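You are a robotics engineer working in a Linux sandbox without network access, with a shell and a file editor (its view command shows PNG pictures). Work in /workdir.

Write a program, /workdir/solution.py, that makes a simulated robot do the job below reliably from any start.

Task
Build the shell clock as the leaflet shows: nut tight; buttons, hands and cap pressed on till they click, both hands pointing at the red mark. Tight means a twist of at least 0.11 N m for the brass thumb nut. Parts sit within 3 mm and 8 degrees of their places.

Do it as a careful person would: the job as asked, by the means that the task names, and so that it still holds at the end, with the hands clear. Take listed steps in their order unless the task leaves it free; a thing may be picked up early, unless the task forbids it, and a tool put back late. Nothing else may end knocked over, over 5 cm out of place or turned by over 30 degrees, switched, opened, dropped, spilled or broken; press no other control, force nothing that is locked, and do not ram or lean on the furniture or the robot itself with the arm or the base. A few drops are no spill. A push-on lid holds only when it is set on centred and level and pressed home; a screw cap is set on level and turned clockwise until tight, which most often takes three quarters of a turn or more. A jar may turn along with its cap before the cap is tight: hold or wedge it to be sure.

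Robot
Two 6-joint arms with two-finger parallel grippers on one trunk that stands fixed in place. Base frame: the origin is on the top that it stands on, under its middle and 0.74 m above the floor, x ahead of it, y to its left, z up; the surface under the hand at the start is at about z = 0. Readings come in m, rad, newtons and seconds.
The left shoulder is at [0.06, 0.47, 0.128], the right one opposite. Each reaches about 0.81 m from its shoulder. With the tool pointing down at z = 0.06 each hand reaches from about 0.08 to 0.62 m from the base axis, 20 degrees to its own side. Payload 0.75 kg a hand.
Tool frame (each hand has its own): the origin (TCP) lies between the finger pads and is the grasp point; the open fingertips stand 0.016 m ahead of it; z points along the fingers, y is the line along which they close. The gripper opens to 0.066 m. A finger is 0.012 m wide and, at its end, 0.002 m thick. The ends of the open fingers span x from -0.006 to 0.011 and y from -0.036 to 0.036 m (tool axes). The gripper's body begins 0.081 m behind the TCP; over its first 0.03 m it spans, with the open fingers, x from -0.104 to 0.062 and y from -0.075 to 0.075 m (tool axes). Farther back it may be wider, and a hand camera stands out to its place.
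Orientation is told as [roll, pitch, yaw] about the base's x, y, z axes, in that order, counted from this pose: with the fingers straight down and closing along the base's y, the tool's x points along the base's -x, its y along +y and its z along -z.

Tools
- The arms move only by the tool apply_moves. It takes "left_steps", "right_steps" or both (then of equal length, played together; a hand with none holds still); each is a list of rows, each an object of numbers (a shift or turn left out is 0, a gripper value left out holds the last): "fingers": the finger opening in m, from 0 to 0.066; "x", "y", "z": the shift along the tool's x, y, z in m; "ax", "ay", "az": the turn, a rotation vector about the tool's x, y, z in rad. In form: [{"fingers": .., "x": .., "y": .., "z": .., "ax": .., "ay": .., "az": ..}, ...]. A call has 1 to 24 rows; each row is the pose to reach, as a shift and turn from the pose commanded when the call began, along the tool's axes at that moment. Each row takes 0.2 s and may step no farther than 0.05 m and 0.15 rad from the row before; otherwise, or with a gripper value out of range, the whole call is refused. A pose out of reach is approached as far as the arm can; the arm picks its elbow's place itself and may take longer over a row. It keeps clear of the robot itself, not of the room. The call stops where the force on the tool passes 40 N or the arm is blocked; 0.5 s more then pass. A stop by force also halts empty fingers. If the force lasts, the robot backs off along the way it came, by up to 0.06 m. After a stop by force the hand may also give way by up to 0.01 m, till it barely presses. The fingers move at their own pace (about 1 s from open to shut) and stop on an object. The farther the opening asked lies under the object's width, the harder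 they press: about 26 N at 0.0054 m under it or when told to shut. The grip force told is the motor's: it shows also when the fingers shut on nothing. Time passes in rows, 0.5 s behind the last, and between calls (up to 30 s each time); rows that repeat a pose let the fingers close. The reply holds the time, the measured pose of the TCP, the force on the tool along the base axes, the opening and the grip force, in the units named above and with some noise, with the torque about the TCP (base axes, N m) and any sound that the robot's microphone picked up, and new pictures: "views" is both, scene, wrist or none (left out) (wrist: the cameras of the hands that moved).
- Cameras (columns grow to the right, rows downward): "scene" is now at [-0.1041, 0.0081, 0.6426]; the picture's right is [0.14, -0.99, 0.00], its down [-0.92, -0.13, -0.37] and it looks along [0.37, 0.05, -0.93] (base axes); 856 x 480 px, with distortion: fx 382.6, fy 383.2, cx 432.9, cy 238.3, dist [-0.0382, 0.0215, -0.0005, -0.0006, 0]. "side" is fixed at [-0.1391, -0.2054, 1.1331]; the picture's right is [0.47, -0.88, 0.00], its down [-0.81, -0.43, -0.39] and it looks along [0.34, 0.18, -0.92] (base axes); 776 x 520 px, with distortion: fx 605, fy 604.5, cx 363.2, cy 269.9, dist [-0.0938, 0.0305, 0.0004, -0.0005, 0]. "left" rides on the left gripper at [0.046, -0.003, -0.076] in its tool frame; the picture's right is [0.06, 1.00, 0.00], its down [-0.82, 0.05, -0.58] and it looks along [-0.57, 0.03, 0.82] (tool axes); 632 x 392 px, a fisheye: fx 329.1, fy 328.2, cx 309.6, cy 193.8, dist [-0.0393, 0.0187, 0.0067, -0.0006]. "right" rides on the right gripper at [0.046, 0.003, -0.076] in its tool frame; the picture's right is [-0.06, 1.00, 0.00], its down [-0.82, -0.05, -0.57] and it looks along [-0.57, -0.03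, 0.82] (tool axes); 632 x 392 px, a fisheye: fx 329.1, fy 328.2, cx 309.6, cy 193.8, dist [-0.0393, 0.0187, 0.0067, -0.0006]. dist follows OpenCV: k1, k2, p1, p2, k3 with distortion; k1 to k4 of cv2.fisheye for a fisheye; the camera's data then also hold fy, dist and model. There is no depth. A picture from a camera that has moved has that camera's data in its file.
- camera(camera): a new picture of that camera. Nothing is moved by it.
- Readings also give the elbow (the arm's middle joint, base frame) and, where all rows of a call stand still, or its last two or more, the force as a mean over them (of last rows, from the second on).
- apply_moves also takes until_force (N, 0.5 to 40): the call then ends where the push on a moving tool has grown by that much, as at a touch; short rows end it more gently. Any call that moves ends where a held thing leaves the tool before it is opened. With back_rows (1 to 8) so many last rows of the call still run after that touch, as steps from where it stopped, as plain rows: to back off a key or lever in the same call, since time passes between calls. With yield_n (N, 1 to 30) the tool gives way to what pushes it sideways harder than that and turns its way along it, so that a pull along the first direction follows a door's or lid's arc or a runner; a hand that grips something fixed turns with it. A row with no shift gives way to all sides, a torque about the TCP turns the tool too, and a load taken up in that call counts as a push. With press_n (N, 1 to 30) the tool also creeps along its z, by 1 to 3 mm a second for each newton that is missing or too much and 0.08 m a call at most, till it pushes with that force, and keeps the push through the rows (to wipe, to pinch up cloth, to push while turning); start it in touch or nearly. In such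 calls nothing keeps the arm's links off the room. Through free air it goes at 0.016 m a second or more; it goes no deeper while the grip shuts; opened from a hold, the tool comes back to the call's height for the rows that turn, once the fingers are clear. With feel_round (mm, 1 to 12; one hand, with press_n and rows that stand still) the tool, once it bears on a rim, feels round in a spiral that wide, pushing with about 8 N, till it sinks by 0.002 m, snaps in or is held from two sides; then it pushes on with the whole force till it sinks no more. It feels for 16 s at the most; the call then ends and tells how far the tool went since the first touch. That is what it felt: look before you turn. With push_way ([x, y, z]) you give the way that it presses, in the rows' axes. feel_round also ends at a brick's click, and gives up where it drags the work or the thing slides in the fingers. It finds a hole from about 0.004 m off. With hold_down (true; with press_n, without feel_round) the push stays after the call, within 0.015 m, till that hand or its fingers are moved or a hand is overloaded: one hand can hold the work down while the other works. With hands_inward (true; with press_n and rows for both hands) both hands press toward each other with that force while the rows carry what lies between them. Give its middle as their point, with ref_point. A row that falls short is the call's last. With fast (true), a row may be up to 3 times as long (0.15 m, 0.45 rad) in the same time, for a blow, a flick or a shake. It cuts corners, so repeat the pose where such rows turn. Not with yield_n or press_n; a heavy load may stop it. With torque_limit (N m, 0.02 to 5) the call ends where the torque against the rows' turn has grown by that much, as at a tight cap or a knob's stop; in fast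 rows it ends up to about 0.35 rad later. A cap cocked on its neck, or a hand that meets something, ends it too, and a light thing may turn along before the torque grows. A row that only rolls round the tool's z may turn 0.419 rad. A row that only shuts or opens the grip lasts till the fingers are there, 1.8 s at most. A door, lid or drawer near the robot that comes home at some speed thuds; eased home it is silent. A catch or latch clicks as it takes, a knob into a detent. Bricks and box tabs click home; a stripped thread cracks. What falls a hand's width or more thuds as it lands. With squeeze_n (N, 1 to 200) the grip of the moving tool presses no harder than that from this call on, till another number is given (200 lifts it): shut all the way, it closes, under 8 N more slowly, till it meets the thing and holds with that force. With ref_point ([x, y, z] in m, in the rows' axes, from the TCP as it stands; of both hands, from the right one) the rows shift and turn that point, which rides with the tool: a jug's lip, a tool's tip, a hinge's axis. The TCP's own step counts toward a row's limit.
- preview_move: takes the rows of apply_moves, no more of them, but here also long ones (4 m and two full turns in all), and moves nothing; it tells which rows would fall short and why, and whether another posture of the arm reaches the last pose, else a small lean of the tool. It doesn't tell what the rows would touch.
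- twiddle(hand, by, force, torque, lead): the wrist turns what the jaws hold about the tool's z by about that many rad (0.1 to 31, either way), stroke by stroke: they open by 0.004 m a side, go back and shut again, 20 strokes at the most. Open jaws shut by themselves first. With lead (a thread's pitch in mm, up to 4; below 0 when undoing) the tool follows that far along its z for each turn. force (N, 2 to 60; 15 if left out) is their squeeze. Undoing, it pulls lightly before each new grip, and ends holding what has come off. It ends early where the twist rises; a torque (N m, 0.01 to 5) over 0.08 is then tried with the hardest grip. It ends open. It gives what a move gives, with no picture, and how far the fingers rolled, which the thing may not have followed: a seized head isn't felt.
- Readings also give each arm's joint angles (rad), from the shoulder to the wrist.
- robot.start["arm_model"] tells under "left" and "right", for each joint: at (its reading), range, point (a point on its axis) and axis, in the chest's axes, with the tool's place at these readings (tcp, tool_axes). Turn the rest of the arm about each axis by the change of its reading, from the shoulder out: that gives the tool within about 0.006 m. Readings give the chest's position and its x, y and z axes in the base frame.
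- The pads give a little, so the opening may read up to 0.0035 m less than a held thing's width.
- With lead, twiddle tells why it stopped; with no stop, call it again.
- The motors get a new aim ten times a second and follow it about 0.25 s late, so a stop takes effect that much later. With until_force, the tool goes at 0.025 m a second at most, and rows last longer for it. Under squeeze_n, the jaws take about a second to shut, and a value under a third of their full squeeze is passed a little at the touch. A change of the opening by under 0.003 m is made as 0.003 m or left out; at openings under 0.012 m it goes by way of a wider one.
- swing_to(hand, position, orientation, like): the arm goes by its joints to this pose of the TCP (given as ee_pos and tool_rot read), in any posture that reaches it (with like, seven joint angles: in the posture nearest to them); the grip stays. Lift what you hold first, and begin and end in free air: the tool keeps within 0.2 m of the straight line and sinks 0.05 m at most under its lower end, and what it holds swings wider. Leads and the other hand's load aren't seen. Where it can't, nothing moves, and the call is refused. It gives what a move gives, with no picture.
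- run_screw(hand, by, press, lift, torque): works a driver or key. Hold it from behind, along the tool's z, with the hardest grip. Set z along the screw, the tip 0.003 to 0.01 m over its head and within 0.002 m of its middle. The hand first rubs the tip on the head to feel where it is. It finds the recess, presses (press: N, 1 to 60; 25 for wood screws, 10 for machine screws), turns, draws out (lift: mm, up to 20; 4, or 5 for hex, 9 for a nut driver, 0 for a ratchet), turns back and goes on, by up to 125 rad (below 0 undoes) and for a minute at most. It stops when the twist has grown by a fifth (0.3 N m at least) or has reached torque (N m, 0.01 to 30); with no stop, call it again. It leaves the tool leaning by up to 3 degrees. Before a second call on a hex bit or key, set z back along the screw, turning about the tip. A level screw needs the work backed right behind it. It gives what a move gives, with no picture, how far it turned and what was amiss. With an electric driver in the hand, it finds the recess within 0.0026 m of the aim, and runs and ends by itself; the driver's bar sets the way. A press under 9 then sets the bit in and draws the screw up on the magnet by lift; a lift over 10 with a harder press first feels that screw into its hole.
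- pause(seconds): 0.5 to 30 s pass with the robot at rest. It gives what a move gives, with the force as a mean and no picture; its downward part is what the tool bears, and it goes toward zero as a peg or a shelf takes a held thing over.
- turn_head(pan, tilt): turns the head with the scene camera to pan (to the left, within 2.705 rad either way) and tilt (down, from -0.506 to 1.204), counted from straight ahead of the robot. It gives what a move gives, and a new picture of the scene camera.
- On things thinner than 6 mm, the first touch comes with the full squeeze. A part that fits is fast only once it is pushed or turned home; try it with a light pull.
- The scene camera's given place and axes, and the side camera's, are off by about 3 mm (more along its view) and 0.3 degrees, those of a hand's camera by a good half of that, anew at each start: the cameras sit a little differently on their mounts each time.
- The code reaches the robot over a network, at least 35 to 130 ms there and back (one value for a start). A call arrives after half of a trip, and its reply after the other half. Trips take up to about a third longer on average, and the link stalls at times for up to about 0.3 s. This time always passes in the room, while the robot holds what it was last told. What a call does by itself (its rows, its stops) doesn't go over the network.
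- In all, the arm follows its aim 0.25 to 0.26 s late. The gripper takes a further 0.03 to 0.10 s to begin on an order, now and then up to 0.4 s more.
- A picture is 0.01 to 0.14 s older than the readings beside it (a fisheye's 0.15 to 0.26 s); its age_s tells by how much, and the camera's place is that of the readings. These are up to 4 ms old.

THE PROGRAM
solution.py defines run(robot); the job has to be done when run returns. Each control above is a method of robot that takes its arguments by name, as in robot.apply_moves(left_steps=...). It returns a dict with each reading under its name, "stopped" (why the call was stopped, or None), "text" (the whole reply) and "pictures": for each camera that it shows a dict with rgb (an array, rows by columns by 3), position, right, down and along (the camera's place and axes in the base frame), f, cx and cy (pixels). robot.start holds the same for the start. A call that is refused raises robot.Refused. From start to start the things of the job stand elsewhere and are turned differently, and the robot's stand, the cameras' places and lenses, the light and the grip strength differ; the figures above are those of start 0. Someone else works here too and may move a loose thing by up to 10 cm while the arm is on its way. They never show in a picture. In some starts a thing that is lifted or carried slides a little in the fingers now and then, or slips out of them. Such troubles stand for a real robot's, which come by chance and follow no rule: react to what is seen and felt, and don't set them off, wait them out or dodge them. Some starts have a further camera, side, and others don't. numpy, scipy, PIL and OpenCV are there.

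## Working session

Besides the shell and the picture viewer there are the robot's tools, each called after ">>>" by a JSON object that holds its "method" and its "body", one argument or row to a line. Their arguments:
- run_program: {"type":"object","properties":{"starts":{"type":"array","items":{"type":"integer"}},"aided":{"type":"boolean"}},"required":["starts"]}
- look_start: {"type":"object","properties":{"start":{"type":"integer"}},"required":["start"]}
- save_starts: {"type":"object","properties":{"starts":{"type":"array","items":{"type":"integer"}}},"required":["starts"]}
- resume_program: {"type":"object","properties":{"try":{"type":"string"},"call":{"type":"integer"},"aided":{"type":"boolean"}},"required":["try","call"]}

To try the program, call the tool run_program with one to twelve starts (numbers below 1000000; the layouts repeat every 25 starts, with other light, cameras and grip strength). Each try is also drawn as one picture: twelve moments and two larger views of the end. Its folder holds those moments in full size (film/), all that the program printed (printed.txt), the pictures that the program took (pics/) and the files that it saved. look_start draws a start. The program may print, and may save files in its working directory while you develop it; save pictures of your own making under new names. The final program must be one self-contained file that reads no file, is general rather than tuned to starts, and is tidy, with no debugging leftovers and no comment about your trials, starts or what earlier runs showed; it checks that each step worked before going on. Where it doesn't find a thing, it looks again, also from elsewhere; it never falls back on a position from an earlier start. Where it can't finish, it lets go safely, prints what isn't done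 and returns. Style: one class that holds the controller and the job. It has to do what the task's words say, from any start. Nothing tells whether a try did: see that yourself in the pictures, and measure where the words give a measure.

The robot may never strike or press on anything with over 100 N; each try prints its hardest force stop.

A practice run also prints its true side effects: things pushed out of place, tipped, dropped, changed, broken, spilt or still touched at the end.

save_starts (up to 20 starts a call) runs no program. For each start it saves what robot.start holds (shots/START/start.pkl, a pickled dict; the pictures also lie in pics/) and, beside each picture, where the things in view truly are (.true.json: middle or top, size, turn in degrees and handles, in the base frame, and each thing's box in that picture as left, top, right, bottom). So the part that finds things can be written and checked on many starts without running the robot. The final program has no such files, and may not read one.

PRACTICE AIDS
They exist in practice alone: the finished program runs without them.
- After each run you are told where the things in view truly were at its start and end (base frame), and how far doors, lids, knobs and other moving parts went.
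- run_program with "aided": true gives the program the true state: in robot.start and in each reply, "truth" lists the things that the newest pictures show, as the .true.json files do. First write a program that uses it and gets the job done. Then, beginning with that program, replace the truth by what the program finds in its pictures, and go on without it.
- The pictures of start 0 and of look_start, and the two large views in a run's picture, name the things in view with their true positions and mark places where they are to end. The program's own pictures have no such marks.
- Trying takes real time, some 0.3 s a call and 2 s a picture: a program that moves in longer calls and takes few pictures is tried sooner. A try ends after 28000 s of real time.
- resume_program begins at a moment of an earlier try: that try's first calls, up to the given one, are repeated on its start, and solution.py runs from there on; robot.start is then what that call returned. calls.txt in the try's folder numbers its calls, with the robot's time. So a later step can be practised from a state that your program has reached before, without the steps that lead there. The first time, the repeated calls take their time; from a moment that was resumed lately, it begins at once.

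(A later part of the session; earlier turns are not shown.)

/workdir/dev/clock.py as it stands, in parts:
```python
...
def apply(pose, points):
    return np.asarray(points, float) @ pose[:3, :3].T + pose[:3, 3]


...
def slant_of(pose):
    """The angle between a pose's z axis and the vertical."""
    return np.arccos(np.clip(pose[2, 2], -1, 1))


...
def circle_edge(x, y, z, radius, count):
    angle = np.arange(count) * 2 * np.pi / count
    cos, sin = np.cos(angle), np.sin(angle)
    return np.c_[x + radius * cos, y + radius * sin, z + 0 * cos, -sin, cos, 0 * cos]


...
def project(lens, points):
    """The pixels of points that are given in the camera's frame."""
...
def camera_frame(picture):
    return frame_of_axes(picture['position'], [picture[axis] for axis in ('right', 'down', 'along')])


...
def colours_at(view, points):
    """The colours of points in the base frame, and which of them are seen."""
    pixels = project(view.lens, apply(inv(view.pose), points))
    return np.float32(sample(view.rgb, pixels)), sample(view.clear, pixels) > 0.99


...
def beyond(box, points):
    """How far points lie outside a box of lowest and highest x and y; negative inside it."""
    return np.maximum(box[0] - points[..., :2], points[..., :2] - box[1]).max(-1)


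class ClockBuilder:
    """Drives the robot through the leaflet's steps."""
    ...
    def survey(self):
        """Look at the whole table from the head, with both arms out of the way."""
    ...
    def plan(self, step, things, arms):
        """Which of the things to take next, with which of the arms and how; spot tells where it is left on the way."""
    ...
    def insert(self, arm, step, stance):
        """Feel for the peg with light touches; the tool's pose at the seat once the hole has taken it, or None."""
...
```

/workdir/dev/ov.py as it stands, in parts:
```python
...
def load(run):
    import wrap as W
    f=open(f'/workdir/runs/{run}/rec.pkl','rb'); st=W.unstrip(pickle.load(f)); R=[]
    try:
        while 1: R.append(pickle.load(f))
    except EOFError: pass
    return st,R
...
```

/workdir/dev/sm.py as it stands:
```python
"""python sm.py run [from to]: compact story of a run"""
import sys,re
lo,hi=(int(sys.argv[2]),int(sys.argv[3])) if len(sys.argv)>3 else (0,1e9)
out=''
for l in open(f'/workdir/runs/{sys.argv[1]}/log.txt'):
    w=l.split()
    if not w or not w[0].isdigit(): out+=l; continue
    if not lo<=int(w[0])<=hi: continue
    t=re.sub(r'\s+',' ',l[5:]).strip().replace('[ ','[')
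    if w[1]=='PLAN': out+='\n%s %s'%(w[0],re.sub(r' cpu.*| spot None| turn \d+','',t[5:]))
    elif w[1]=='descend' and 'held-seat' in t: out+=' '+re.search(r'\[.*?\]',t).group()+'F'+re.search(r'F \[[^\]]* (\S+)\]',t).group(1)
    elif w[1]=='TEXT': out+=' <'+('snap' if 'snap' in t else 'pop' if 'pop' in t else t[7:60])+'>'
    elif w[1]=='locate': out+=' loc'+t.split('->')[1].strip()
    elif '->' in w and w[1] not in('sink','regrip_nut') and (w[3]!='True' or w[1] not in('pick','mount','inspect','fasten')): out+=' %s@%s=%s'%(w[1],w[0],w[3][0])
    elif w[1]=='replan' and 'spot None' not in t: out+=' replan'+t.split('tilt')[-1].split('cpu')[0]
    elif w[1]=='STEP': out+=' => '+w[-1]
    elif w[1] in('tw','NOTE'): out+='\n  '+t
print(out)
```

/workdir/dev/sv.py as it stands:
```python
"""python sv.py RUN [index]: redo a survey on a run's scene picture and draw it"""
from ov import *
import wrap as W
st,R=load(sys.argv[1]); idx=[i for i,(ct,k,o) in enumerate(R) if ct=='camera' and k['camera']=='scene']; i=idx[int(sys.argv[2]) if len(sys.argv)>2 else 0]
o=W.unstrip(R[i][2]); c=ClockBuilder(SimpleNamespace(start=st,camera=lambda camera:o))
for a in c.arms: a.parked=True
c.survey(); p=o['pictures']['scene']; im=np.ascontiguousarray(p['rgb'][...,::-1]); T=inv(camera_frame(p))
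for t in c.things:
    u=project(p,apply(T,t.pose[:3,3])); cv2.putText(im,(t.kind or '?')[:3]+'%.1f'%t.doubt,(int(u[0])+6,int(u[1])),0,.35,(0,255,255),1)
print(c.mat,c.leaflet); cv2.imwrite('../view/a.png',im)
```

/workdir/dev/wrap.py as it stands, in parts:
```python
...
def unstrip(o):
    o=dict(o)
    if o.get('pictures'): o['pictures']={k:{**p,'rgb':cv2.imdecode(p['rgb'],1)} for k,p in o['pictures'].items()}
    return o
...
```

```bash
cd /workdir; cat > dev/st.sh <<'EOF'
#!/bin/bash
# compact story without the routine parts
python /workdir/dev/sm.py "$@" | grep -v "NOTE truth" | sed -E "s/insert@[0-9]*=p//g; s/ loc\[[^]]*\]/ loc/g; s/[(')]//g; s/ t=[0-9]+//; s/ +/ /g; s/ at \[([-0-9]+)\.[0-9] ([-0-9]+)\.[0-9] ([-0-9]+)\.[0-9]\]/ (\1,\2,\3)/; s/\[[-0-9. ]+\]F[-0-9.]+/./g"
EOF
chmod +x dev/st.sh; for s in 50 57 36 45; do echo "== $s"; dev/st.sh 021_start$s | cut -c1-330; done; python -c "
import cv2,numpy as np
cv2.imwrite('view/a.png',np.hstack([cv2.imread('runs/021_start%d/final.png'%s)[:,:384] for s in (57,36,45)]))"
```

```text
== 50

18 starfish, 12 left cost 0.0 (196,346,12) turn -45 tilt 0 . . <snap> loc => True
55 scallop, 3 left cost 0.0 (205,177,12) turn -59 tilt 0 . <snap> loc => True
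84 scallop, 6 left cost 0.1 (363,177,12) turn -90 tilt 0 . <snap> loc => True
110 scallop, 9 left cost 3.3 (351,355,12) turn -14 tilt 0 . <snap> loc => True
140 cockle, 1 left cost 0.0 (266,305,12) turn -45 tilt 0 . . . <snap> loc => True
174 cockle, 5 left cost 0.1 (42,241,0) turn -90 tilt 0 . <snap> loc => True
208 cockle, 7 left cost 0.0 (342,251,12) turn -30 tilt 0 . <snap> loc => True
238 cockle, 11 left cost 0.1 (286,177,12) turn -45 tilt 0 . . <snap> loc => True
272 sea glass, 2 left cost 0.0 (30,179,0) turn -90 tilt 0 . . . <snap> loc => True
307 sea glass, 4 left cost 0.0 (277,363,12) turn -30 tilt 0 . <snap> loc => True
340 sea glass, 8 left cost 1.4 (207,247,12) turn -59 tilt 0 . <snap> loc => True
373 sea glass, 10 None shift_face@400=T => False
402 sea glass, 10 left cost 6.4 (93,359,12) turn -75 tilt 40 spot [200.0 40.0 12.0] <left hand out of reach, approached as far as the arm > inspect@405=F => False
407 sea glass, 10 left cost 8.4 (93,359,12) turn -75 tilt 40 spot [200.0 40.0 12.0] <left hand out of reach, approached as far as the arm > inspect@410=F => False
412 sea glass, 10 left cost 10.4 (93,359,12) turn -75 tilt 40 spot [200.0 40.0 12.0] <left hand out of reach, approached as far as the arm > inspect@415=F => False
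417 sea glass, 10 left cost 12.4 (93,359,12) turn -75 tilt 40 spot [200.0 40.0 12.0] <left hand out of reach, approached as far as the arm > inspect@420=F => False
422 sea glass, 10 left cost 14.4 (93,359,12) turn -75 tilt 40 spot [200.0 40.0 12.0] <left hand out of reach, approached as far as the arm > inspect@425=F => False
427 sea glass, 10 left cost 16.4 (93,359,12) turn -75 tilt 40 spot [200.0 40.0 12.0] replan 40 spot [200.0 40.0 12.0] <left hand out of reach, approached as far as the arm > pick@437=F => False
439 sea glass, 10 left cost 18.4 (93,359,12) turn -75 tilt 40 spot [200.0 40.0 12.0] replan 40 spot [200.0 40.0 12.0] <left hand out of reach, approached as far as the arm > pick@446=F => False
448 sea glass, 10 left cost 20.4 (93,359,12) turn -75 tilt 40 spot [200.0 40.0 12.0] <left hand out of reach, approached as far as the arm > inspect@451=F => False
453 sea glass, 10 left cost 22.4 (93,359,12) turn -75 tilt 40 spot [200.0 40.0 12.0] replan 40 spot [200.0 40.0 12.0] set_down@474=T => False
== 57

18 starfish, 12 left cost 0.4 (216,326,12) turn -45 tilt 5 . <snap> loc => True
54 scallop, 3 left cost 1.0 (261,199,12) turn -59 tilt 15 . <snap> loc => True
90 scallop, 6 left cost 0.0 (397,199,12) turn -30 tilt 0 . <snap> loc => True
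122 scallop, 9 left cost 0.0 (409,355,12) turn -14 tilt 0 . <snap> loc => True
150 cockle, 1 left cost 0.9 (334,241,12) turn -45 tilt 10 . <snap> loc => True
181 cockle, 5 left cost 0.0 (334,173,12) turn -45 tilt 0 . <snap> loc => True
215 cockle, 7 left cost 0.1 (450,249,12) tilt 0 . <snap> loc => True
247 cockle, 11 left cost 0.0 (117,251,12) turn -75 tilt 0 replan 0 spot [240.0 140.0 12.0] set_down@261=T => False
263 cockle, 11 left cost 0.0 (247,133,12) turn -59 tilt 0 . <snap> loc => True
295 sea glass, 2 left cost 1.7 (141,193,12) turn -75 tilt 20 . . <snap> loc => True
340 sea glass, 4 left cost 0.6 (257,241,12) turn -45 tilt 5 . . <snap> loc => True
382 sea glass, 8 left cost 0.1 (309,347,12) turn -30 tilt 0 . <snap> loc => True
411 sea glass, 10 left cost 1.2 (145,353,12) turn -59 tilt 20 . . . <snap> loc => True
451 washer, None right cost 0.0 (197,-205,20) tilt 0
485 sand dollar, None right cost 0.0 (298,-204,20) tilt 0
522 nut, None right cost 0.7 (399,-136,12) tilt 0
676 hour hand, None right cost 0.2 (123,-278,12) tilt 0 replan 5 spot [160.0 -100.0 12.0] set_down@702=T => False
705 hour hand, None right cost 0.2 (162,-98,12) tilt 0 insert@719=N . <snap> loc => True
742 minute hand, None right cost 0.3 (353,-219,12) tilt 0 . <snap> loc turn_hand@791=N loc fasten@792=F => False visit@795=r loc => True
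798 cap, None right cost 0.2 (288,-312,12) tilt 0 . <snap> loc => True
 NOTE final hour hand [-0.5 -0.7 0.7 -39.0 27.6 8.8]
 NOTE final minute hand [-0.6 -0.8 1.2 1.0 -31.2 -11.9]
 NOTE final cap [0.2 0.3 -1.0 17.9 9.4 -0.0]
 NOTE final hour hand [0.2 -0.9 1.0 -41.2 -14.0 1.2]
 NOTE final minute hand [-0.3 -0.4 0.0 -13.3 -74.2 -26.6]
 NOTE final cap [-0.3 1.1 -3.8 35.7 27.4 -0.0]
== 36

18 starfish, 12 left cost 0.6 (218,406,12) turn -14 tilt 0 . <snap> loc => True
48 scallop, 3 left cost 0.3 (259,225,12) turn -45 tilt 0 . <snap> loc => True
84 scallop, 6 left cost 0.3 (429,243,12) turn -90 tilt 0 . <snap> loc => True
115 scallop, 9 left cost 0.0 (359,383,12) turn -14 tilt 0 . <snap> loc => True
147 cockle, 1 left cost 0.3 (416,293,12) turn -30 tilt 5 . <snap> loc => True
176 cockle, 5 left cost 0.0 (340,221,12) turn -45 tilt 0 . . <snap> loc => True
212 cockle, 7 left cost 0.0 (316,287,12) turn -30 tilt 0 . <snap> loc => True
239 cockle, 11 left cost 1.7 (107,298,0) turn -59 tilt 0 . <snap> loc => True
272 sea glass, 2 left cost 0.7 (115,233,12) turn -75 tilt 5 replan 5 spot [180.0 -60.0 12.0] set_down@292=T => False
294 sea glass, 2 right cost 0.0 (185,-67,12) tilt 0 . <snap> loc => True
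325 sea glass, 4 left cost 0.0 (187,363,12) turn -45 tilt 0 . . <snap> loc => True
357 sea glass, 8 left cost 0.1 (283,363,12) turn -30 tilt 0 . <snap> loc => True
390 sea glass, 10 left cost 0.0 (263,293,12) turn -45 tilt 0 inspect@393=F => False
395 sea glass, 10 left cost 0.0 (231,365,12) turn -30 tilt 0 . <snap> loc => True
427 washer, None right cost 0.4 (201,-159,20) tilt 5
471 sand dollar, None right cost 0.4 (301,-159,20) tilt 5
511 nut, None right cost 2.6 (367,-138,12) tilt 0 spot [180.0 -60.0 12.0]
534 nut, None left cost 0.6 (185,-66,12) turn -75 tilt 0
673 hour hand, None right cost 1.2 (182,-243,12) tilt 5 . <snap> loc => True
716 minute hand, None right cost 1.0 (313,-245,12) turn -14 tilt 5 . . . . <snap> loc => True
783 cap, None right cost 0.6 (248,-300,12) tilt 5 . <snap> loc => True
 NOTE final hour hand [-0.3 0.4 1.3 34.0 -10.0 1.7]
 NOTE final minute hand [-0.5 0.8 3.1 108.7 14.9 2.3]
 NOTE final cap [0.0 -0.5 -1.1 -30.8 -5.5 -0.0]
 NOTE final hour hand None
 NOTE final minute hand [-1.6 -0.4 7.9 20.5 71.6 1.1]
 NOTE final cap [-0.0 0.0 0.3 7.2 -26.2 0.0]
== 45

18 starfish, 12 left cost 0.0 (308,266,12) turn -45 tilt 0 . <snap> loc => True
51 scallop, 3 right cost 1.4 (307,123,12) tilt 20 . . . . <snap> loc => True
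100 scallop, 6 left cost 2.0 (427,193,12) turn -30 tilt 0 spot [140.0 -80.0 0.0] inspect@103=F => False
105 scallop, 6 left cost 2.0 (387,195,12) turn -30 tilt 0 spot [140.0 -80.0 0.0] inspect@108=F => False
110 scallop, 6 left cost 2.0 (437,309,12) turn -30 tilt 0 spot [140.0 -80.0 0.0] replan 0 spot [140.0 -80.0 0.0] set_down@130=T => False
133 scallop, 6 right cost 0.0 (138,-77,0) tilt 0 . <snap> loc => True
163 scallop, 9 left cost 0.3 (167,183,12) turn -75 tilt 5 inspect@166=F => False
168 scallop, 9 left cost 0.3 (389,125,12) turn -45 tilt 5 pick@174=F => False
176 scallop, 9 left cost 0.3 (435,109,12) turn -45 tilt 5 . <snap> loc => True
214 cockle, 1 left cost 0.1 (426,195,12) tilt 0 . <snap> loc => True
249 cockle, 5 left cost 2.1 (388,195,12) turn -59 tilt 0 spot [140.0 20.0 0.0] replan 0 spot [140.0 20.0 0.0] set_down@270=T => False
272 cockle, 5 right cost 0.0 (139,22,0) tilt 0 . <snap> loc => True
304 cockle, 7 left cost 2.1 (390,125,12) turn -75 tilt 0 spot [140.0 20.0 0.0] replan 0 spot [140.0 20.0 0.0] set_down@324=T => False
326 cockle, 7 right cost 0.1 (139,22,0) tilt 0 . <snap> loc => True
358 cockle, 11 left cost 0.1 (165,183,12) turn -45 tilt 0 replan 0 spot [140.0 80.0 0.0] set_down@374=T => False
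376 cockle, 11 right cost 0.0 (139,79,0) tilt 0 . <snap> loc => True
406 sea glass, 2 left cost 0.8 (393,267,12) turn -30 tilt 10 . <snap> loc => True
443 sea glass, 4 right cost 0.7 (187,119,12) tilt 10 . <snap> loc => True
479 sea glass, 8 left cost 1.0 (209,285,12) turn -45 tilt 15 . . <snap> loc => True
522 sea glass, 10 left cost 0.0 (311,197,12) turn -45 tilt 0 . <snap> loc => True
556 washer, None right cost 0.0 (249,-259,20) tilt 0
585 sand dollar, None right cost 0.0 (349,-258,20) tilt 0
614 nut, None left cost 2.6 (357,78,12) turn -59 tilt 0 spot [140.0 80.0 0.0]
636 nut, None right cost 0.6 (142,84,0) tilt 0
774 hour hand, None right cost 0.3 (172,-332,12) tilt 0 . <snap> loc => True
807 minute hand, None right cost 3.8 (309,-18,42) tilt 0 spot [140.0 -20.0 0.0] inspect@810=F => False
812 minute hand, None right cost 0.3 (365,-302,12) tilt 0 . <snap> loc => True
849 cap, None right cost 0.2 (296,-414,12) tilt 0 . <snap> loc => True
 NOTE final hour hand [-0.9 0.7 2.8 33.2 43.2 -10.5]
 NOTE final minute hand [-0.9 1.4 6.0 -7.6 78.3 -13.5]
 NOTE final cap [-0.2 0.1 1.0 -30.4 -4.0 0.0]
 NOTE final hour hand [-0.6 -0.4 1.0 -40.3 33.0 -1.9]
 NOTE final minute hand [-1.1 -1.4 7.6 -16.8 69.0 9.5]
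 NOTE final cap [-0.3 -0.3 1.2 10.3 -11.5 0.0]
```

View /workdir/view/a.png

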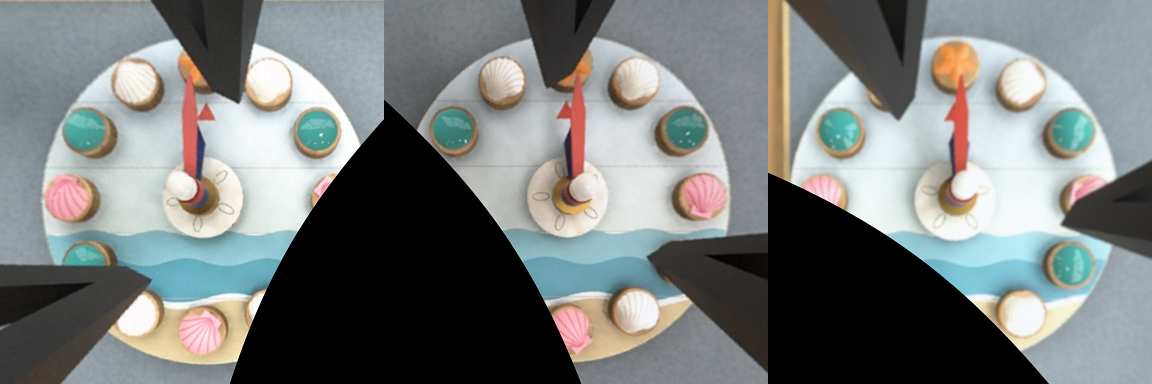

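```bash
cd /workdir; awk '$1>=400 && $1<=475' runs/021_start50/log.txt | grep "TEXT\|off\|align\|sight_thing\|pick\|sink" | cut -c1-220 | head -44; echo; awk '$1>=752 && $1<=797' runs/021_start57/log.txt | grep -v "NOTE\|survey\|sight_face\|-> True" | cut -c1-170 | head -70
```

```text
 400   off [ 31.0   4.1  -4.5 -78.8  -0.5 -18.5] face [ 308.5  179.9 1528.7]
 404 TEXT ["left hand out of reach, approached as far as the arm can: row 3 (row 3: the arm would meet the robot's body; short by 0.006 m and 0.017 rad)"]
 405 align x2 False [-2.0  3.2 18.7] lag [-2.1  9.5  5.6  0.7  2.9 -2.6]
 409 TEXT ["left hand out of reach, approached as far as the arm can: row 3 (row 3: the arm would meet the robot's body; short by 0.005 m and 0.017 rad)"]
 410 align x2 False [-0.8  3.3 18.1] lag [-2.1  9.5  5.6  0.7  2.9 -2.6]
 414 TEXT ["left hand out of reach, approached as far as the arm can: row 3 (row 3: the arm would meet the robot's body; short by 0.006 m and 0.017 rad)"]
 415 align x2 False [-0.3  2.4 18.7] lag [-2.1  9.5  5.6  0.7  2.9 -2.6]
 419 TEXT ["left hand out of reach, approached as far as the arm can: row 3 (row 3: the arm would meet the robot's body; short by 0.006 m and 0.017 rad)"]
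 420 align x2 False [-0.1  2.3 20.7] lag [-2.1  9.5  5.6  0.7  2.9 -2.6]
 424 TEXT ["left hand out of reach, approached as far as the arm can: row 3 (row 3: the arm would meet the robot's body; short by 0.006 m and 0.017 rad)"]
 425 align x2 False [-0.4  2.5 19.2] lag [-2.1  9.5  5.6  0.7  2.9 -2.6]
 429 align x1 True [0.3 0.8 0.4] lag [-2.1  9.5  5.6  0.7  2.9 -2.6]
 430 fit 125 sight_thing 0.94 n104 [-1.1 -1.4 -0.2 32.8  8.9 -0.0]
 433 align x2 True [-0.7 -0.0  0.1] lag [-2.1  3.5  3.9  1.6  0.6 -0.8]
 434 fit 126 sight_thing 0.90 n105 [ 0.0  0.4 -0.4 26.8  1.4 -0.0]
 435 TEXT ["left hand out of reach, approached as far as the arm can: row 3 (row 3: the arm would meet the robot's body; short by 0.004 m and 0.017 rad)"]
 437 align x3 False [  7.5 -16.3  49.7] lag [-2.1  3.5  3.9  1.6  0.6 -0.8]
 437 pick -> False
 441 align x1 True [0.2 0.2 0.3] lag [-2.1  3.5  3.9  1.6  0.6 -0.8]
 442 fit 127 sight_thing 0.95 n104 [-1.1 -1.3 -0.1 31.9  8.0 -0.0]
 444 TEXT ["left hand out of reach, approached as far as the arm can: row 3 (row 3: the arm would meet the robot's body; short by 0.003 m and 0.017 rad)"]
 446 align x3 False [  8.8 -16.4  50.1] lag [-2.1  3.5  3.9  1.6  0.6 -0.8]
 446 pick -> False
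 450 TEXT ["left hand out of reach, approached as far as the arm can: row 3 (row 3: the arm would meet the robot's body; short by 0.004 m and 0.017 rad)"]
 451 align x2 False [ 0.3  2.8 19.3] lag [-2.1  3.5  3.9  1.6  0.6 -0.8]
 455 align x1 True [ 0.2 -0.1 -0.0] lag [-2.1  3.5  3.9  1.6  0.6 -0.8]
 456 fit 128 sight_thing 0.96 n104 [-1.1 -1.2 -0.2 27.2  4.6 -0.0]
 458 align x1 True [-0.1 -0.4 -0.2] lag [-2.1  3.5  3.9  1.6  0.6 -0.8]
 459 fit 129 sight_thing 0.89 n104 [ 0.1 -0.0 -0.2 32.9  6.8 -0.0]
 460 align x1 True [-0.0 -0.1 -0.1] lag [-2.1  3.5  3.9  1.6  0.6 -0.8]
 461 sink tip [ 92.9 357.6  18.3] F [ 0.3 -1.4  1.2] T 0.06 op 43.9/0 
 462 sink tip [ 92.8 357.6  17.9] F [ 0.1 -0.9  2.0] T 0.03 op 43.9/0 
 463 sink tip [ 92.9 357.3  15.9] F [-0.2 -1.5  3.4] T 0.03 op 43.9/0 
 463 sink -> True
 464 pick tip [ 92.4 357.5  15.9] F [-0.2 -1.1  5.3] T -0.05 op 30.9/33 
 465 pick -> True
 467 align x1 True [ 0.3 -0.8  2.2] lag [-2.1  3.5  3.9  1.6  0.6 -0.8]
 468 sink held-seat [-189.5   24.6  -24.5] F [ 0.5 -1.9  2.8] T 0.03 J7 0.60 op 30.9 
 469 sink held-seat [-189.8   24.7  -27.6] F [ 1.4 -1.3  1.5] T 0.05 J7 0.60 op 30.9 
 470 sink held-seat [-188.9   25.2  -30.0] F [ 0.6 -2.3  4.4] T 0.00 J7 0.59 op 30.9 
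 471 sink held-seat [-188.8   25.2  -30.0] F [-4.4  6.5  3.2] T 0.06 J7 0.59 op 30.9 
 472 sink held-seat [-188.8   25.2  -30.1] F [-2.7  4.4  4.9] T 0.05 J7 0.59 op 30.9 
 472 sink -> True

 752 sink tip [ 351.5 -220.3   13.2] F [0.9 1.2 1.3] T -0.03 op 28.4/0 
 753 pick tip [ 351.7 -220.5   12.6] F [1.9 1.2 3.4] T -0.01 op 14.9/31 
 756 fit 198 sight_held 0.83 n86 [ -0.1   0.3   0.4   0.2 -16.6   5.1]
 756   off [ -1.1  -8.6  10.7  31.4 -31.4   2.0] face [292.5  -7.7 -14.8] held-seat [-2.0 -3.1 42.8 -7.1  7.5 -4.7]
 759 align x3 True [ 0.3  0.8 -0.3] lag [-2.7  8.9  7.2  1.6 -0.5 -0.9]
 760 fit 200 sight_held 0.84 n86 [  0.1   0.3   0.6   0.4 -20.4   4.6]
 760   off [ -1.2  -8.7  10.5  31.0 -31.4   1.7] face [292.4  -7.6 -14.9] held-seat [ 0.7  0.7 20.0 -2.4 -1.0 -2.0]
 761 descend held-seat [ 1.2 -1.5 13.7] F [1.6 3.6 1.2] T -0.01 J7 -2.02 op 14.9 
 762 sink held-seat [ 1.1 -1.0 10.9] F [1.8 3.1 0.8] T -0.03 J7 -2.02 op 14.9 
 763 sink held-seat [ 1.1 -1.2  9.1] F [0.9 2.3 0.6] T 0.04 J7 -2.02 op 14.9 
 764 sink held-seat [ 0.4 -0.7  7.1] F [0.2 2.2 1.7] T 0.00 J7 -2.02 op 14.9 
 765 sink held-seat [ 0.7 -0.8  6.1] F [0.9 1.2 0.8] T 0.00 J7 -2.02 op 14.9 
 766 sink held-seat [ 0.7 -0.7  5.0] F [0.3 2.2 2.0] T 0.04 J7 -2.02 op 14.9 
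 767 sink held-seat [ 0.5 -0.8  3.9] F [0.2 1.2 2.6] T 0.04 J7 -2.02 op 14.9 
 767 insert -> pose
 768 sink held-seat [ 0.6 -0.5  3.5] F [0.1 1.2 1.7] T 0.02 J7 -2.02 op 14.9 
 769 sink held-seat [ 0.6 -0.3  2.2] F [0.3 0.6 2.5] T 0.01 J7 -2.02 op 14.9 
 770 sink held-seat [ 0.5 -0.3  1.2] F [-0.8  0.1  1.9] T -0.02 J7 -2.02 op 14.9 
 771 sink held-seat [ 0.5 -0.2  0.9] F [-0.4  1.1  7.4] T 0.00 J7 -2.02 op 14.9 
 772 sink held-seat [ 0.5 -0.0  0.9] F [0.0 2.1 8.7] T 0.03 J7 -2.02 op 14.9 
 773 sink held-seat [0.4 0.1 0.8] F [ 0.4  0.6 11.7] T 0.01 J7 -2.02 op 14.9 
 773 sink -> False
 774 push_home held-seat [ 0.4 -0.1  0.9] F [-2.3 -3.1  8.7] T -0.02 J7 -2.02 op 14.9 
 775 push_home held-seat [ 0.5 -0.2  0.8] F [-0.2 -0.5 14.1] T -0.05 J7 -2.02 op 14.9 
 776 TEXT ['heard: snap']
 776 push_home held-seat [ 0.2 -0.6 -0.2] F [-1.7 -3.5 17.1] T -0.06 J7 -2.02 op 14.9 
 777 push_home held-seat [ 0.2 -0.6 -0.3] F [ 0.9  2.6 10.0] T -0.09 J7 -2.02 op 14.9 
 778 finish held-seat [-0.2 -0.4 -0.3] F [0.9 0.6 0.7] T -0.03 J7 -2.02 op 23.9 
 780   off [ -1.1  -8.5  10.6  30.7 -31.6   2.2] face [292.5  -7.4 -13.9]
 780 fit 203 locate 0.58 n129 [  0.4   0.0  -0.4   8.7 -13.1  93.2]
 780 fit 204 locate 0.59 n128 [  0.4   0.1  -5.3   5.4 -16.3 110.7]
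 780 fit 205 locate 0.59 n135 [  0.5   0.2 -10.0   9.2 -15.7  91.7]
 780 fit 206 locate 0.37 n118 [  2.6   2.3  -3.9 -36.9  33.6 141.5]
 780 locate -> [   0.3   -0.3   -0.4    1.9  -16.1 -849.3]
 783 align x1 True [-0.2  0.2  0.2] lag [-2.7  8.9  7.2  1.6 -0.5 -0.9]
 784 sink tip [292.6  -6.8  78.4] F [0.7 1.6 1.2] T -0.03 op 27.9/0 
 785 sink tip [292.7  -6.7  78.1] F [ 0.8 -0.1  1.4] T -0.02 op 27.9/0 
 786 sink tip [292.6  -6.6  76.6] F [-0.2  1.4  2.2] T 0.02 op 27.9/0 
 787 sink tip [292.3  -7.5  73.8] F [0.1 1.6 1.7] T 0.01 op 27.9/0 
 788 turn_hand tip [292.7  -7.8  73.0] F [1.0 1.7 4.0] T -0.04 op 14.5/31 
 789 screw held-seat [-1.6 -3.9 -1.0] F [-5.5 -8.7  1.9] T -0.28 J7 0.08 op 14.9 
 790 turn_hand held-seat [-2.1 -4.2 -1.0] F [ 0.4 -1.3  0.4] T -0.01 J7 0.08 op 23.6 
 791 turn_hand -> None
 792   off [  0.1  -8.3  10.6  29.6 -31.1   7.2] face [292.7  -7.8  -5.3]
 792 fit 208 locate 0.77 n96 [-0.3  0.4  0.2 16.6 11.7  4.6]
 792 fit 209 locate 0.77 n96 [-0.4  0.5 -4.6 18.7 10.3  2.7]
 792 fit 210 locate 0.76 n96 [-0.4  0.6 -9.4 19.6 10.6  5.9]
 792 fit 211 locate 0.76 n96 [ -0.5   0.7 -14.1  22.0  10.8  -4.6]
 792 locate -> [  -0.3   -0.5    0.2   -0.9   24.1 1994.1]
 792 fasten -> False
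 792 STEP ('minute hand', None) False
 795 visit -> right
 796   off [  0.7  -8.2  10.3  27.9 -31.9   6.7] face [292.8  -8.0  -4.7]
 796 fit 213 locate 0.85 n139 [ -0.0  -0.1  -0.2  -0.4 -18.7  -0.4]
 796 fit 214 locate 0.85 n139 [ -0.2  -0.1  -4.8   0.4 -14.5  -0.1]
 796 fit 215 locate 0.84 n139 [-0.4 -0.1 -9.3  4.8 -9.7 -0.3]
 796 fit 216 locate 0.84 n139 [ -0.6  -0.1 -13.8   8.5  -5.5  -0.5]
 796 locate -> [ -0.0  -0.1  -0.2  -0.4 -18.7  -0.4]
 796 STEP ('minute hand', None) True
```

```bash
cd /workdir/dev; grep -n "survey" ../runs/021_start45/log.txt | sed -n '4,9p' | cut -c1-220; python sv.py 021_start45 5; python -c "
import cv2,numpy as np,glob,re
a=cv2.imread('../view/a.png')[40:300,200:700]; a=cv2.resize(a,None,fx=2,fy=2,interpolation=cv2.INTER_CUBIC)
L=[l.split() for l in open('../runs/021_start45/log.txt') if 'sight_thing' in l]
ns=[int(l[2]) for l in L if int(l[0]) in (103,108,113,166,171,174)]
b=[cv2.resize(cv2.imread(glob.glob('../runs/021_start45/ov/%04d_*'%n)[0]),(166,166)) for n in ns]; b=np.hstack(b); print([l[:5] for l in L if int(l[2]) in ns])
cv2.imwrite('../view/a.png',np.vstack([a[:,:b.shape[1]],b]))"
```

```text
56:  51 survey True face [ 315.5  -75.7 1564.9] san:0.2 sca:0.9 sca:1.3 sca:1.0 coc:0.7 coc:0.2 coc:0.4 coc:0.4 sea:1.7 sea:1.8 sea:1.9 sea:2.1 was:0.5 nut:0.7 hou:2.0 min:1.7 cap:1.1
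121: 100 survey True face [ 315.7  -74.8 1556.8] san:0.1 sca:0.3 sca:1.1 coc:0.4 coc:0.7 coc:0.5 coc:1.1 sea:1.7 sea:1.7 sea:2.0 sea:2.2 was:0.5 nut:0.7 hou:2.1 min:1.7 cap:1.2
127: 105 survey True face [ 315.7  -74.8 1556.8] san:0.2 sca:0.4 sca:1.1 coc:0.2 coc:0.4 coc:0.7 coc:1.2 sea:1.7 sea:1.7 sea:2.0 sea:2.0 was:0.5 nut:0.7 hou:2.1 min:1.8 cap:1.2
133: 110 survey True face [ 315.7  -74.8 1556.8] san:0.2 sca:1.1 sca:1.1 coc:0.3 coc:0.4 coc:0.7 coc:0.5 sea:1.7 sea:1.7 sea:2.0 sea:2.1 was:0.5 nut:0.7 hou:2.1 min:1.7 cap:1.1
156: 133 survey True face [ 315.7  -74.8 1556.8] san:0.2 sca:1.2 sca:0.5 coc:0.2 coc:0.4 coc:0.7 coc:0.5 sea:1.7 sea:1.8 sea:2.0 sea:2.1 was:0.5 nut:0.7 hou:2.1 min:1.7 cap:1.1
199: 163 survey True face [ 316.3  -74.6 1556.1] san:0.2 sca:1.2 coc:0.3 coc:0.4 coc:0.6 coc:0.4 sea:1.7 sea:1.7 sea:1.9 sea:1.9 was:0.5 nut:0.8 hou:2.1 min:1.8 cap:1.0
[[ 0.2 -0.4]
 [ 0.5  0.3]] -0.10999999999999943
[['103', 'fit', '32', 'sight_thing', '0.67'], ['108', 'fit', '33', 'sight_thing', '0.70'], ['113', 'fit', '34', 'sight_thing', '0.68'], ['166', 'fit', '47', 'sight_thing', '0.70'], ['171', 'fit', '48', 'sight_thing', '0.74'], ['174', 'fit', '49', 'sight_thing', '0.70']]
```

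View /workdir/view/a.png

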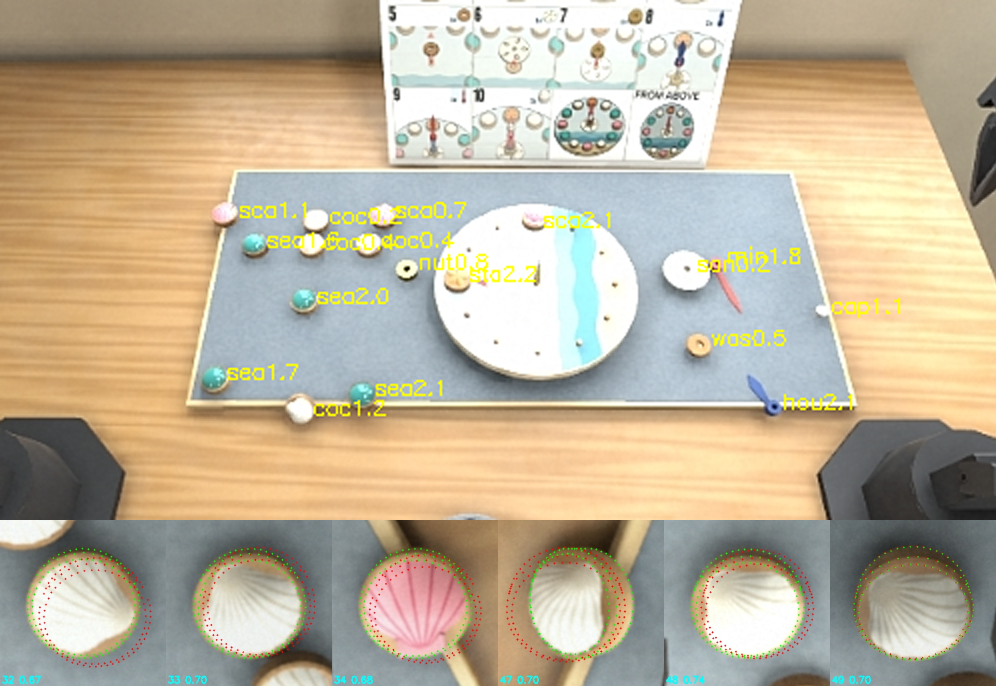

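```bash
cd /workdir/dev; cat > mk_loose2.py <<'EOF'
"""add the sight_thing views of newer runs (with their own loose.pkl) to loose.pkl"""
from ov import *
cases=pickle.load(open('loose.pkl','rb'))
for run in sys.argv[1:]:
    cases=[c for c in cases if c['run']!=run]; st,R=load(run); f=open(f'../runs/{run}/loose.pkl','rb')
    while 1:
        try: d=pickle.load(f)
        except EOFError: break
        o=R[d['n']-1][2]; p=list(o['pictures'].values())[0]; th=d['thing']; at=th['pose'][:3,3]
        t=min(o.get('truth') or [],key=lambda t:norm(t['centre'][:2]-at[:2])+('face' in t['name']),default=None)
        if t is not None and norm(t['centre'][:2]-at[:2])>.018: t=None
        cases.append(dict(run=run,n=d['n'],kind=th['kind'],at=at,first=d['shift']>.002,score='0',truth=t,mat=d['mat'],state=d['state'],png=p['rgb'],lens={k:x for k,x in p.items() if k!='rgb'},pose=d['pose'],clear=d['clear'],thing=th,things=d['things'],result=d['result']))
pickle.dump(cases,open('loose.pkl','wb')); print(len(cases))
EOF
python mk_loose2.py 021_start50 021_start57 021_start36 021_start45; cat > col.py <<'EOF'
from ov import *
np.set_printoptions(precision=2,suppress=True,linewidth=200,floatmode='fixed')
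G={}
for k in pickle.load(open('loose.pkl','rb')):
    t=k['truth']
    if t is None or 'button' not in t['name'] or k.get('result') is None: continue
    v=SimpleNamespace(rgb=cv2.imdecode(k['png'],1),lens=k['lens'],pose=k['pose'],clear=np.float32(cv2.imdecode(k['clear'],0)))
    pts=np.vstack([circle_edge(0,0,0.013,r,12)[:,:3] for r in (.002,.004,.006,.008)])
    c,seen=colours_at(v,apply(k['result'],pts)); c=c[seen]; m=np.median(c/c.sum(1,keepdims=True),0)
    G.setdefault(t['name'][:8],[]).append(m)
    if t['tilt']: print(k['run'],k['n'],t['name'],'tilt',t['tilt'],'fit %.0f'%np.degrees(slant_of(k['result'])),(apply(k['result'],(0,0,.008))-t['centre'])*1000)
for n,v in G.items(): v=np.array(v); print(n,len(v),v.mean(0),v.min(0),v.max(0))
EOF
python col.py
```

```text
288
021_start57 250 cockle button tilt 42 fit 42 [-0.42 -1.25 -1.33]
021_start57 253 cockle button tilt 42 fit 43 [-0.14 -1.03 -1.21]
021_start36 275 sea glass button tilt 30 fit 30 [ 9.00  0.64 -0.33]
021_start36 279 sea glass button tilt 30 fit 30 [8.53 0.66 0.20]
021_start45 166 cockle button tilt 42 fit 43 [ 1.41 -0.49 -1.21]
021_start45 361 cockle button tilt 42 fit 43 [ 1.64 -0.14 -1.23]
021_start45 364 cockle button tilt 42 fit 50 [ 1.04 -0.23 -0.62]
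starfish 8 [0.52 0.31 0.17] [0.46 0.30 0.15] [0.54 0.33 0.20]
scallop  26 [0.42 0.28 0.30] [0.40 0.27 0.28] [0.45 0.29 0.31]
cockle b 45 [0.34 0.34 0.32] [0.33 0.33 0.31] [0.36 0.34 0.33]
sea glas 37 [0.19 0.42 0.39] [0.17 0.41 0.36] [0.21 0.43 0.40]
```

```bash
cd /workdir/dev; python sv.py 018_start8 0; ls ../runs/010_start8/pics | grep png | tr '\n' ' '; python - <<'EOF'
from ov import *
import glob
a=cv2.imread('../view/a.png')[30:260,180:680]; a=cv2.resize(a,None,fx=2,fy=2,interpolation=cv2.INTER_CUBIC)
b=[]
for f in sorted(glob.glob('../runs/010_start8/pics/*_left.json')):
    p=json.load(open(f)); im=cv2.imread(f[:-4]+'png'); p.setdefault('model','fisheye'); X=apply(inv(camera_frame(p)),[.512,.263,.01]); u=project(p,X)
    if norm(X)<.22 and 40<u[0]<590 and 40<u[1]<350: b.append(cv2.resize(cv2.getRectSubPix(im,(140,140),(float(u[0]),float(u[1]))),(250,250))); print(f,norm(X))
b=(b+[np.zeros((250,250,3),np.uint8)]*4)[:4]
cv2.imwrite('../view/a.png',np.vstack([a,np.hstack(b)]))
EOF
```

```text
[[ 0.1 -0.4]
 [ 0.5  0.4]] -0.03999999999999937
000_left.png 000_right.png 000_scene.png 000_side.png 003_scene.png 007_scene.png 009_left.png 012_left.png 016_right.png 018_right.png 025_left.png 029_left.png 032_left.png 039_right.png 043_right.png 054_right.png 066_right.png 076_right.png 087_right.png 097_right.png 107_right.png 117_right.png ../runs/010_start8/pics/025_left.json 0.15124146256896615
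../runs/010_start8/pics/029_left.json 0.12868888840921738
../runs/010_start8/pics/032_left.json 0.12351040442003264
```

View /workdir/view/a.png

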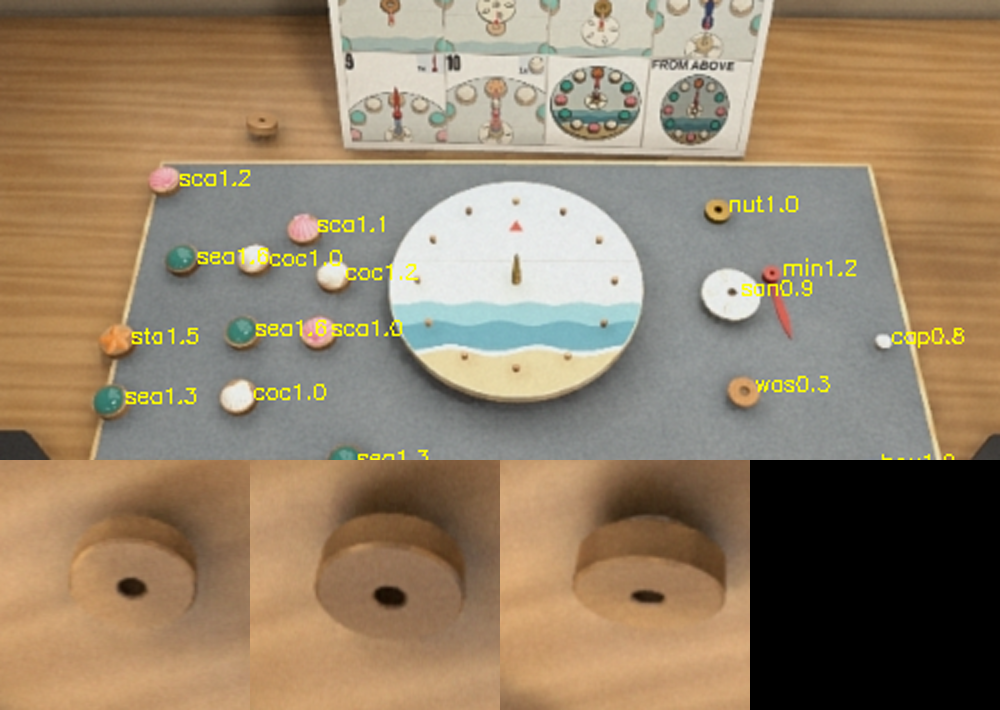

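```bash
cd /workdir/dev; cat > up1.py <<'EOF'
from ov import *
import clock,glob,wrap as W
np.set_printoptions(precision=0,suppress=True)
keep={}
real=clock.find_parts
def fp(view,plan,free,*a):
    r=real(view,plan,free,*a); keep.update(view=view,plan=plan,free=free,grey=a[1]); return r
clock.find_parts=fp
def go(name,st,o):
    c=ClockBuilder(SimpleNamespace(start=st,camera=lambda camera:o))
    for a in c.arms: a.parked=True
    c.survey(); plan,free=keep['plan'],keep['free']; light=plan.rgb.mean(2)
    ring=np.uint8(np.abs(np.hypot(*np.mgrid[-4:5,-4:5])-3.6)<.6)
    dark=(1-light/(cv2.erode(light,ring)+1))*free*(beyond(c.mat,np.dstack([plan.x,plan.y]))<.15)
    pk=np.argwhere((dark==ndimage.maximum_filter(dark,9))&(dark>.06)); pk=sorted(pk,key=lambda p:-dark[tuple(p)])[:5]
    print(name,' '.join('%.2f%s%s'%(dark[i,j],(np.array([plan.x[i,j],plan.y[i,j]])*1000).astype(int).tolist(),'F'*bool(plan.z[i,j]>.03)) for i,j in pk if plan.z[i,j]<.03))
for s in (8,33,58,108,1008,0,3,7,14,16,18,21):
    st=pickle.load(open(f'../shots/{s}/start.pkl','rb')); go(s,st,{**st,'text':''})
for run,k in (('018_start8',0),('021_start57',-1),('021_start45',-1),('021_start50',-1)):
    st,R=load(run); o=[o for ct,a,o in R if ct=='camera' and a['camera']=='scene'][k]; go(run,st,W.unstrip(o))
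EOF
python up1.py
```

```text
8 0.52[334, -415]
33 0.46[356, -475]
58 0.74[346, -497]
108 0.65[516, 260] 0.62[384, -523]
1008 0.50[336, -525] 0.45[-3, -379] 0.42[510, 260]
0 
3 
7 
14 0.72[154, -606] 0.69[616, 306]
16 0.32[-15, -393]
18 
21 
018_start8 
021_start57 0.37[0, -369] 0.35[-15, -385] 0.18[88, -355]
021_start45 0.38[330, -253] 0.18[104, -379]
021_start50 0.36[-17, -385] 0.35[-3, -371] 0.32[74, 364]
```

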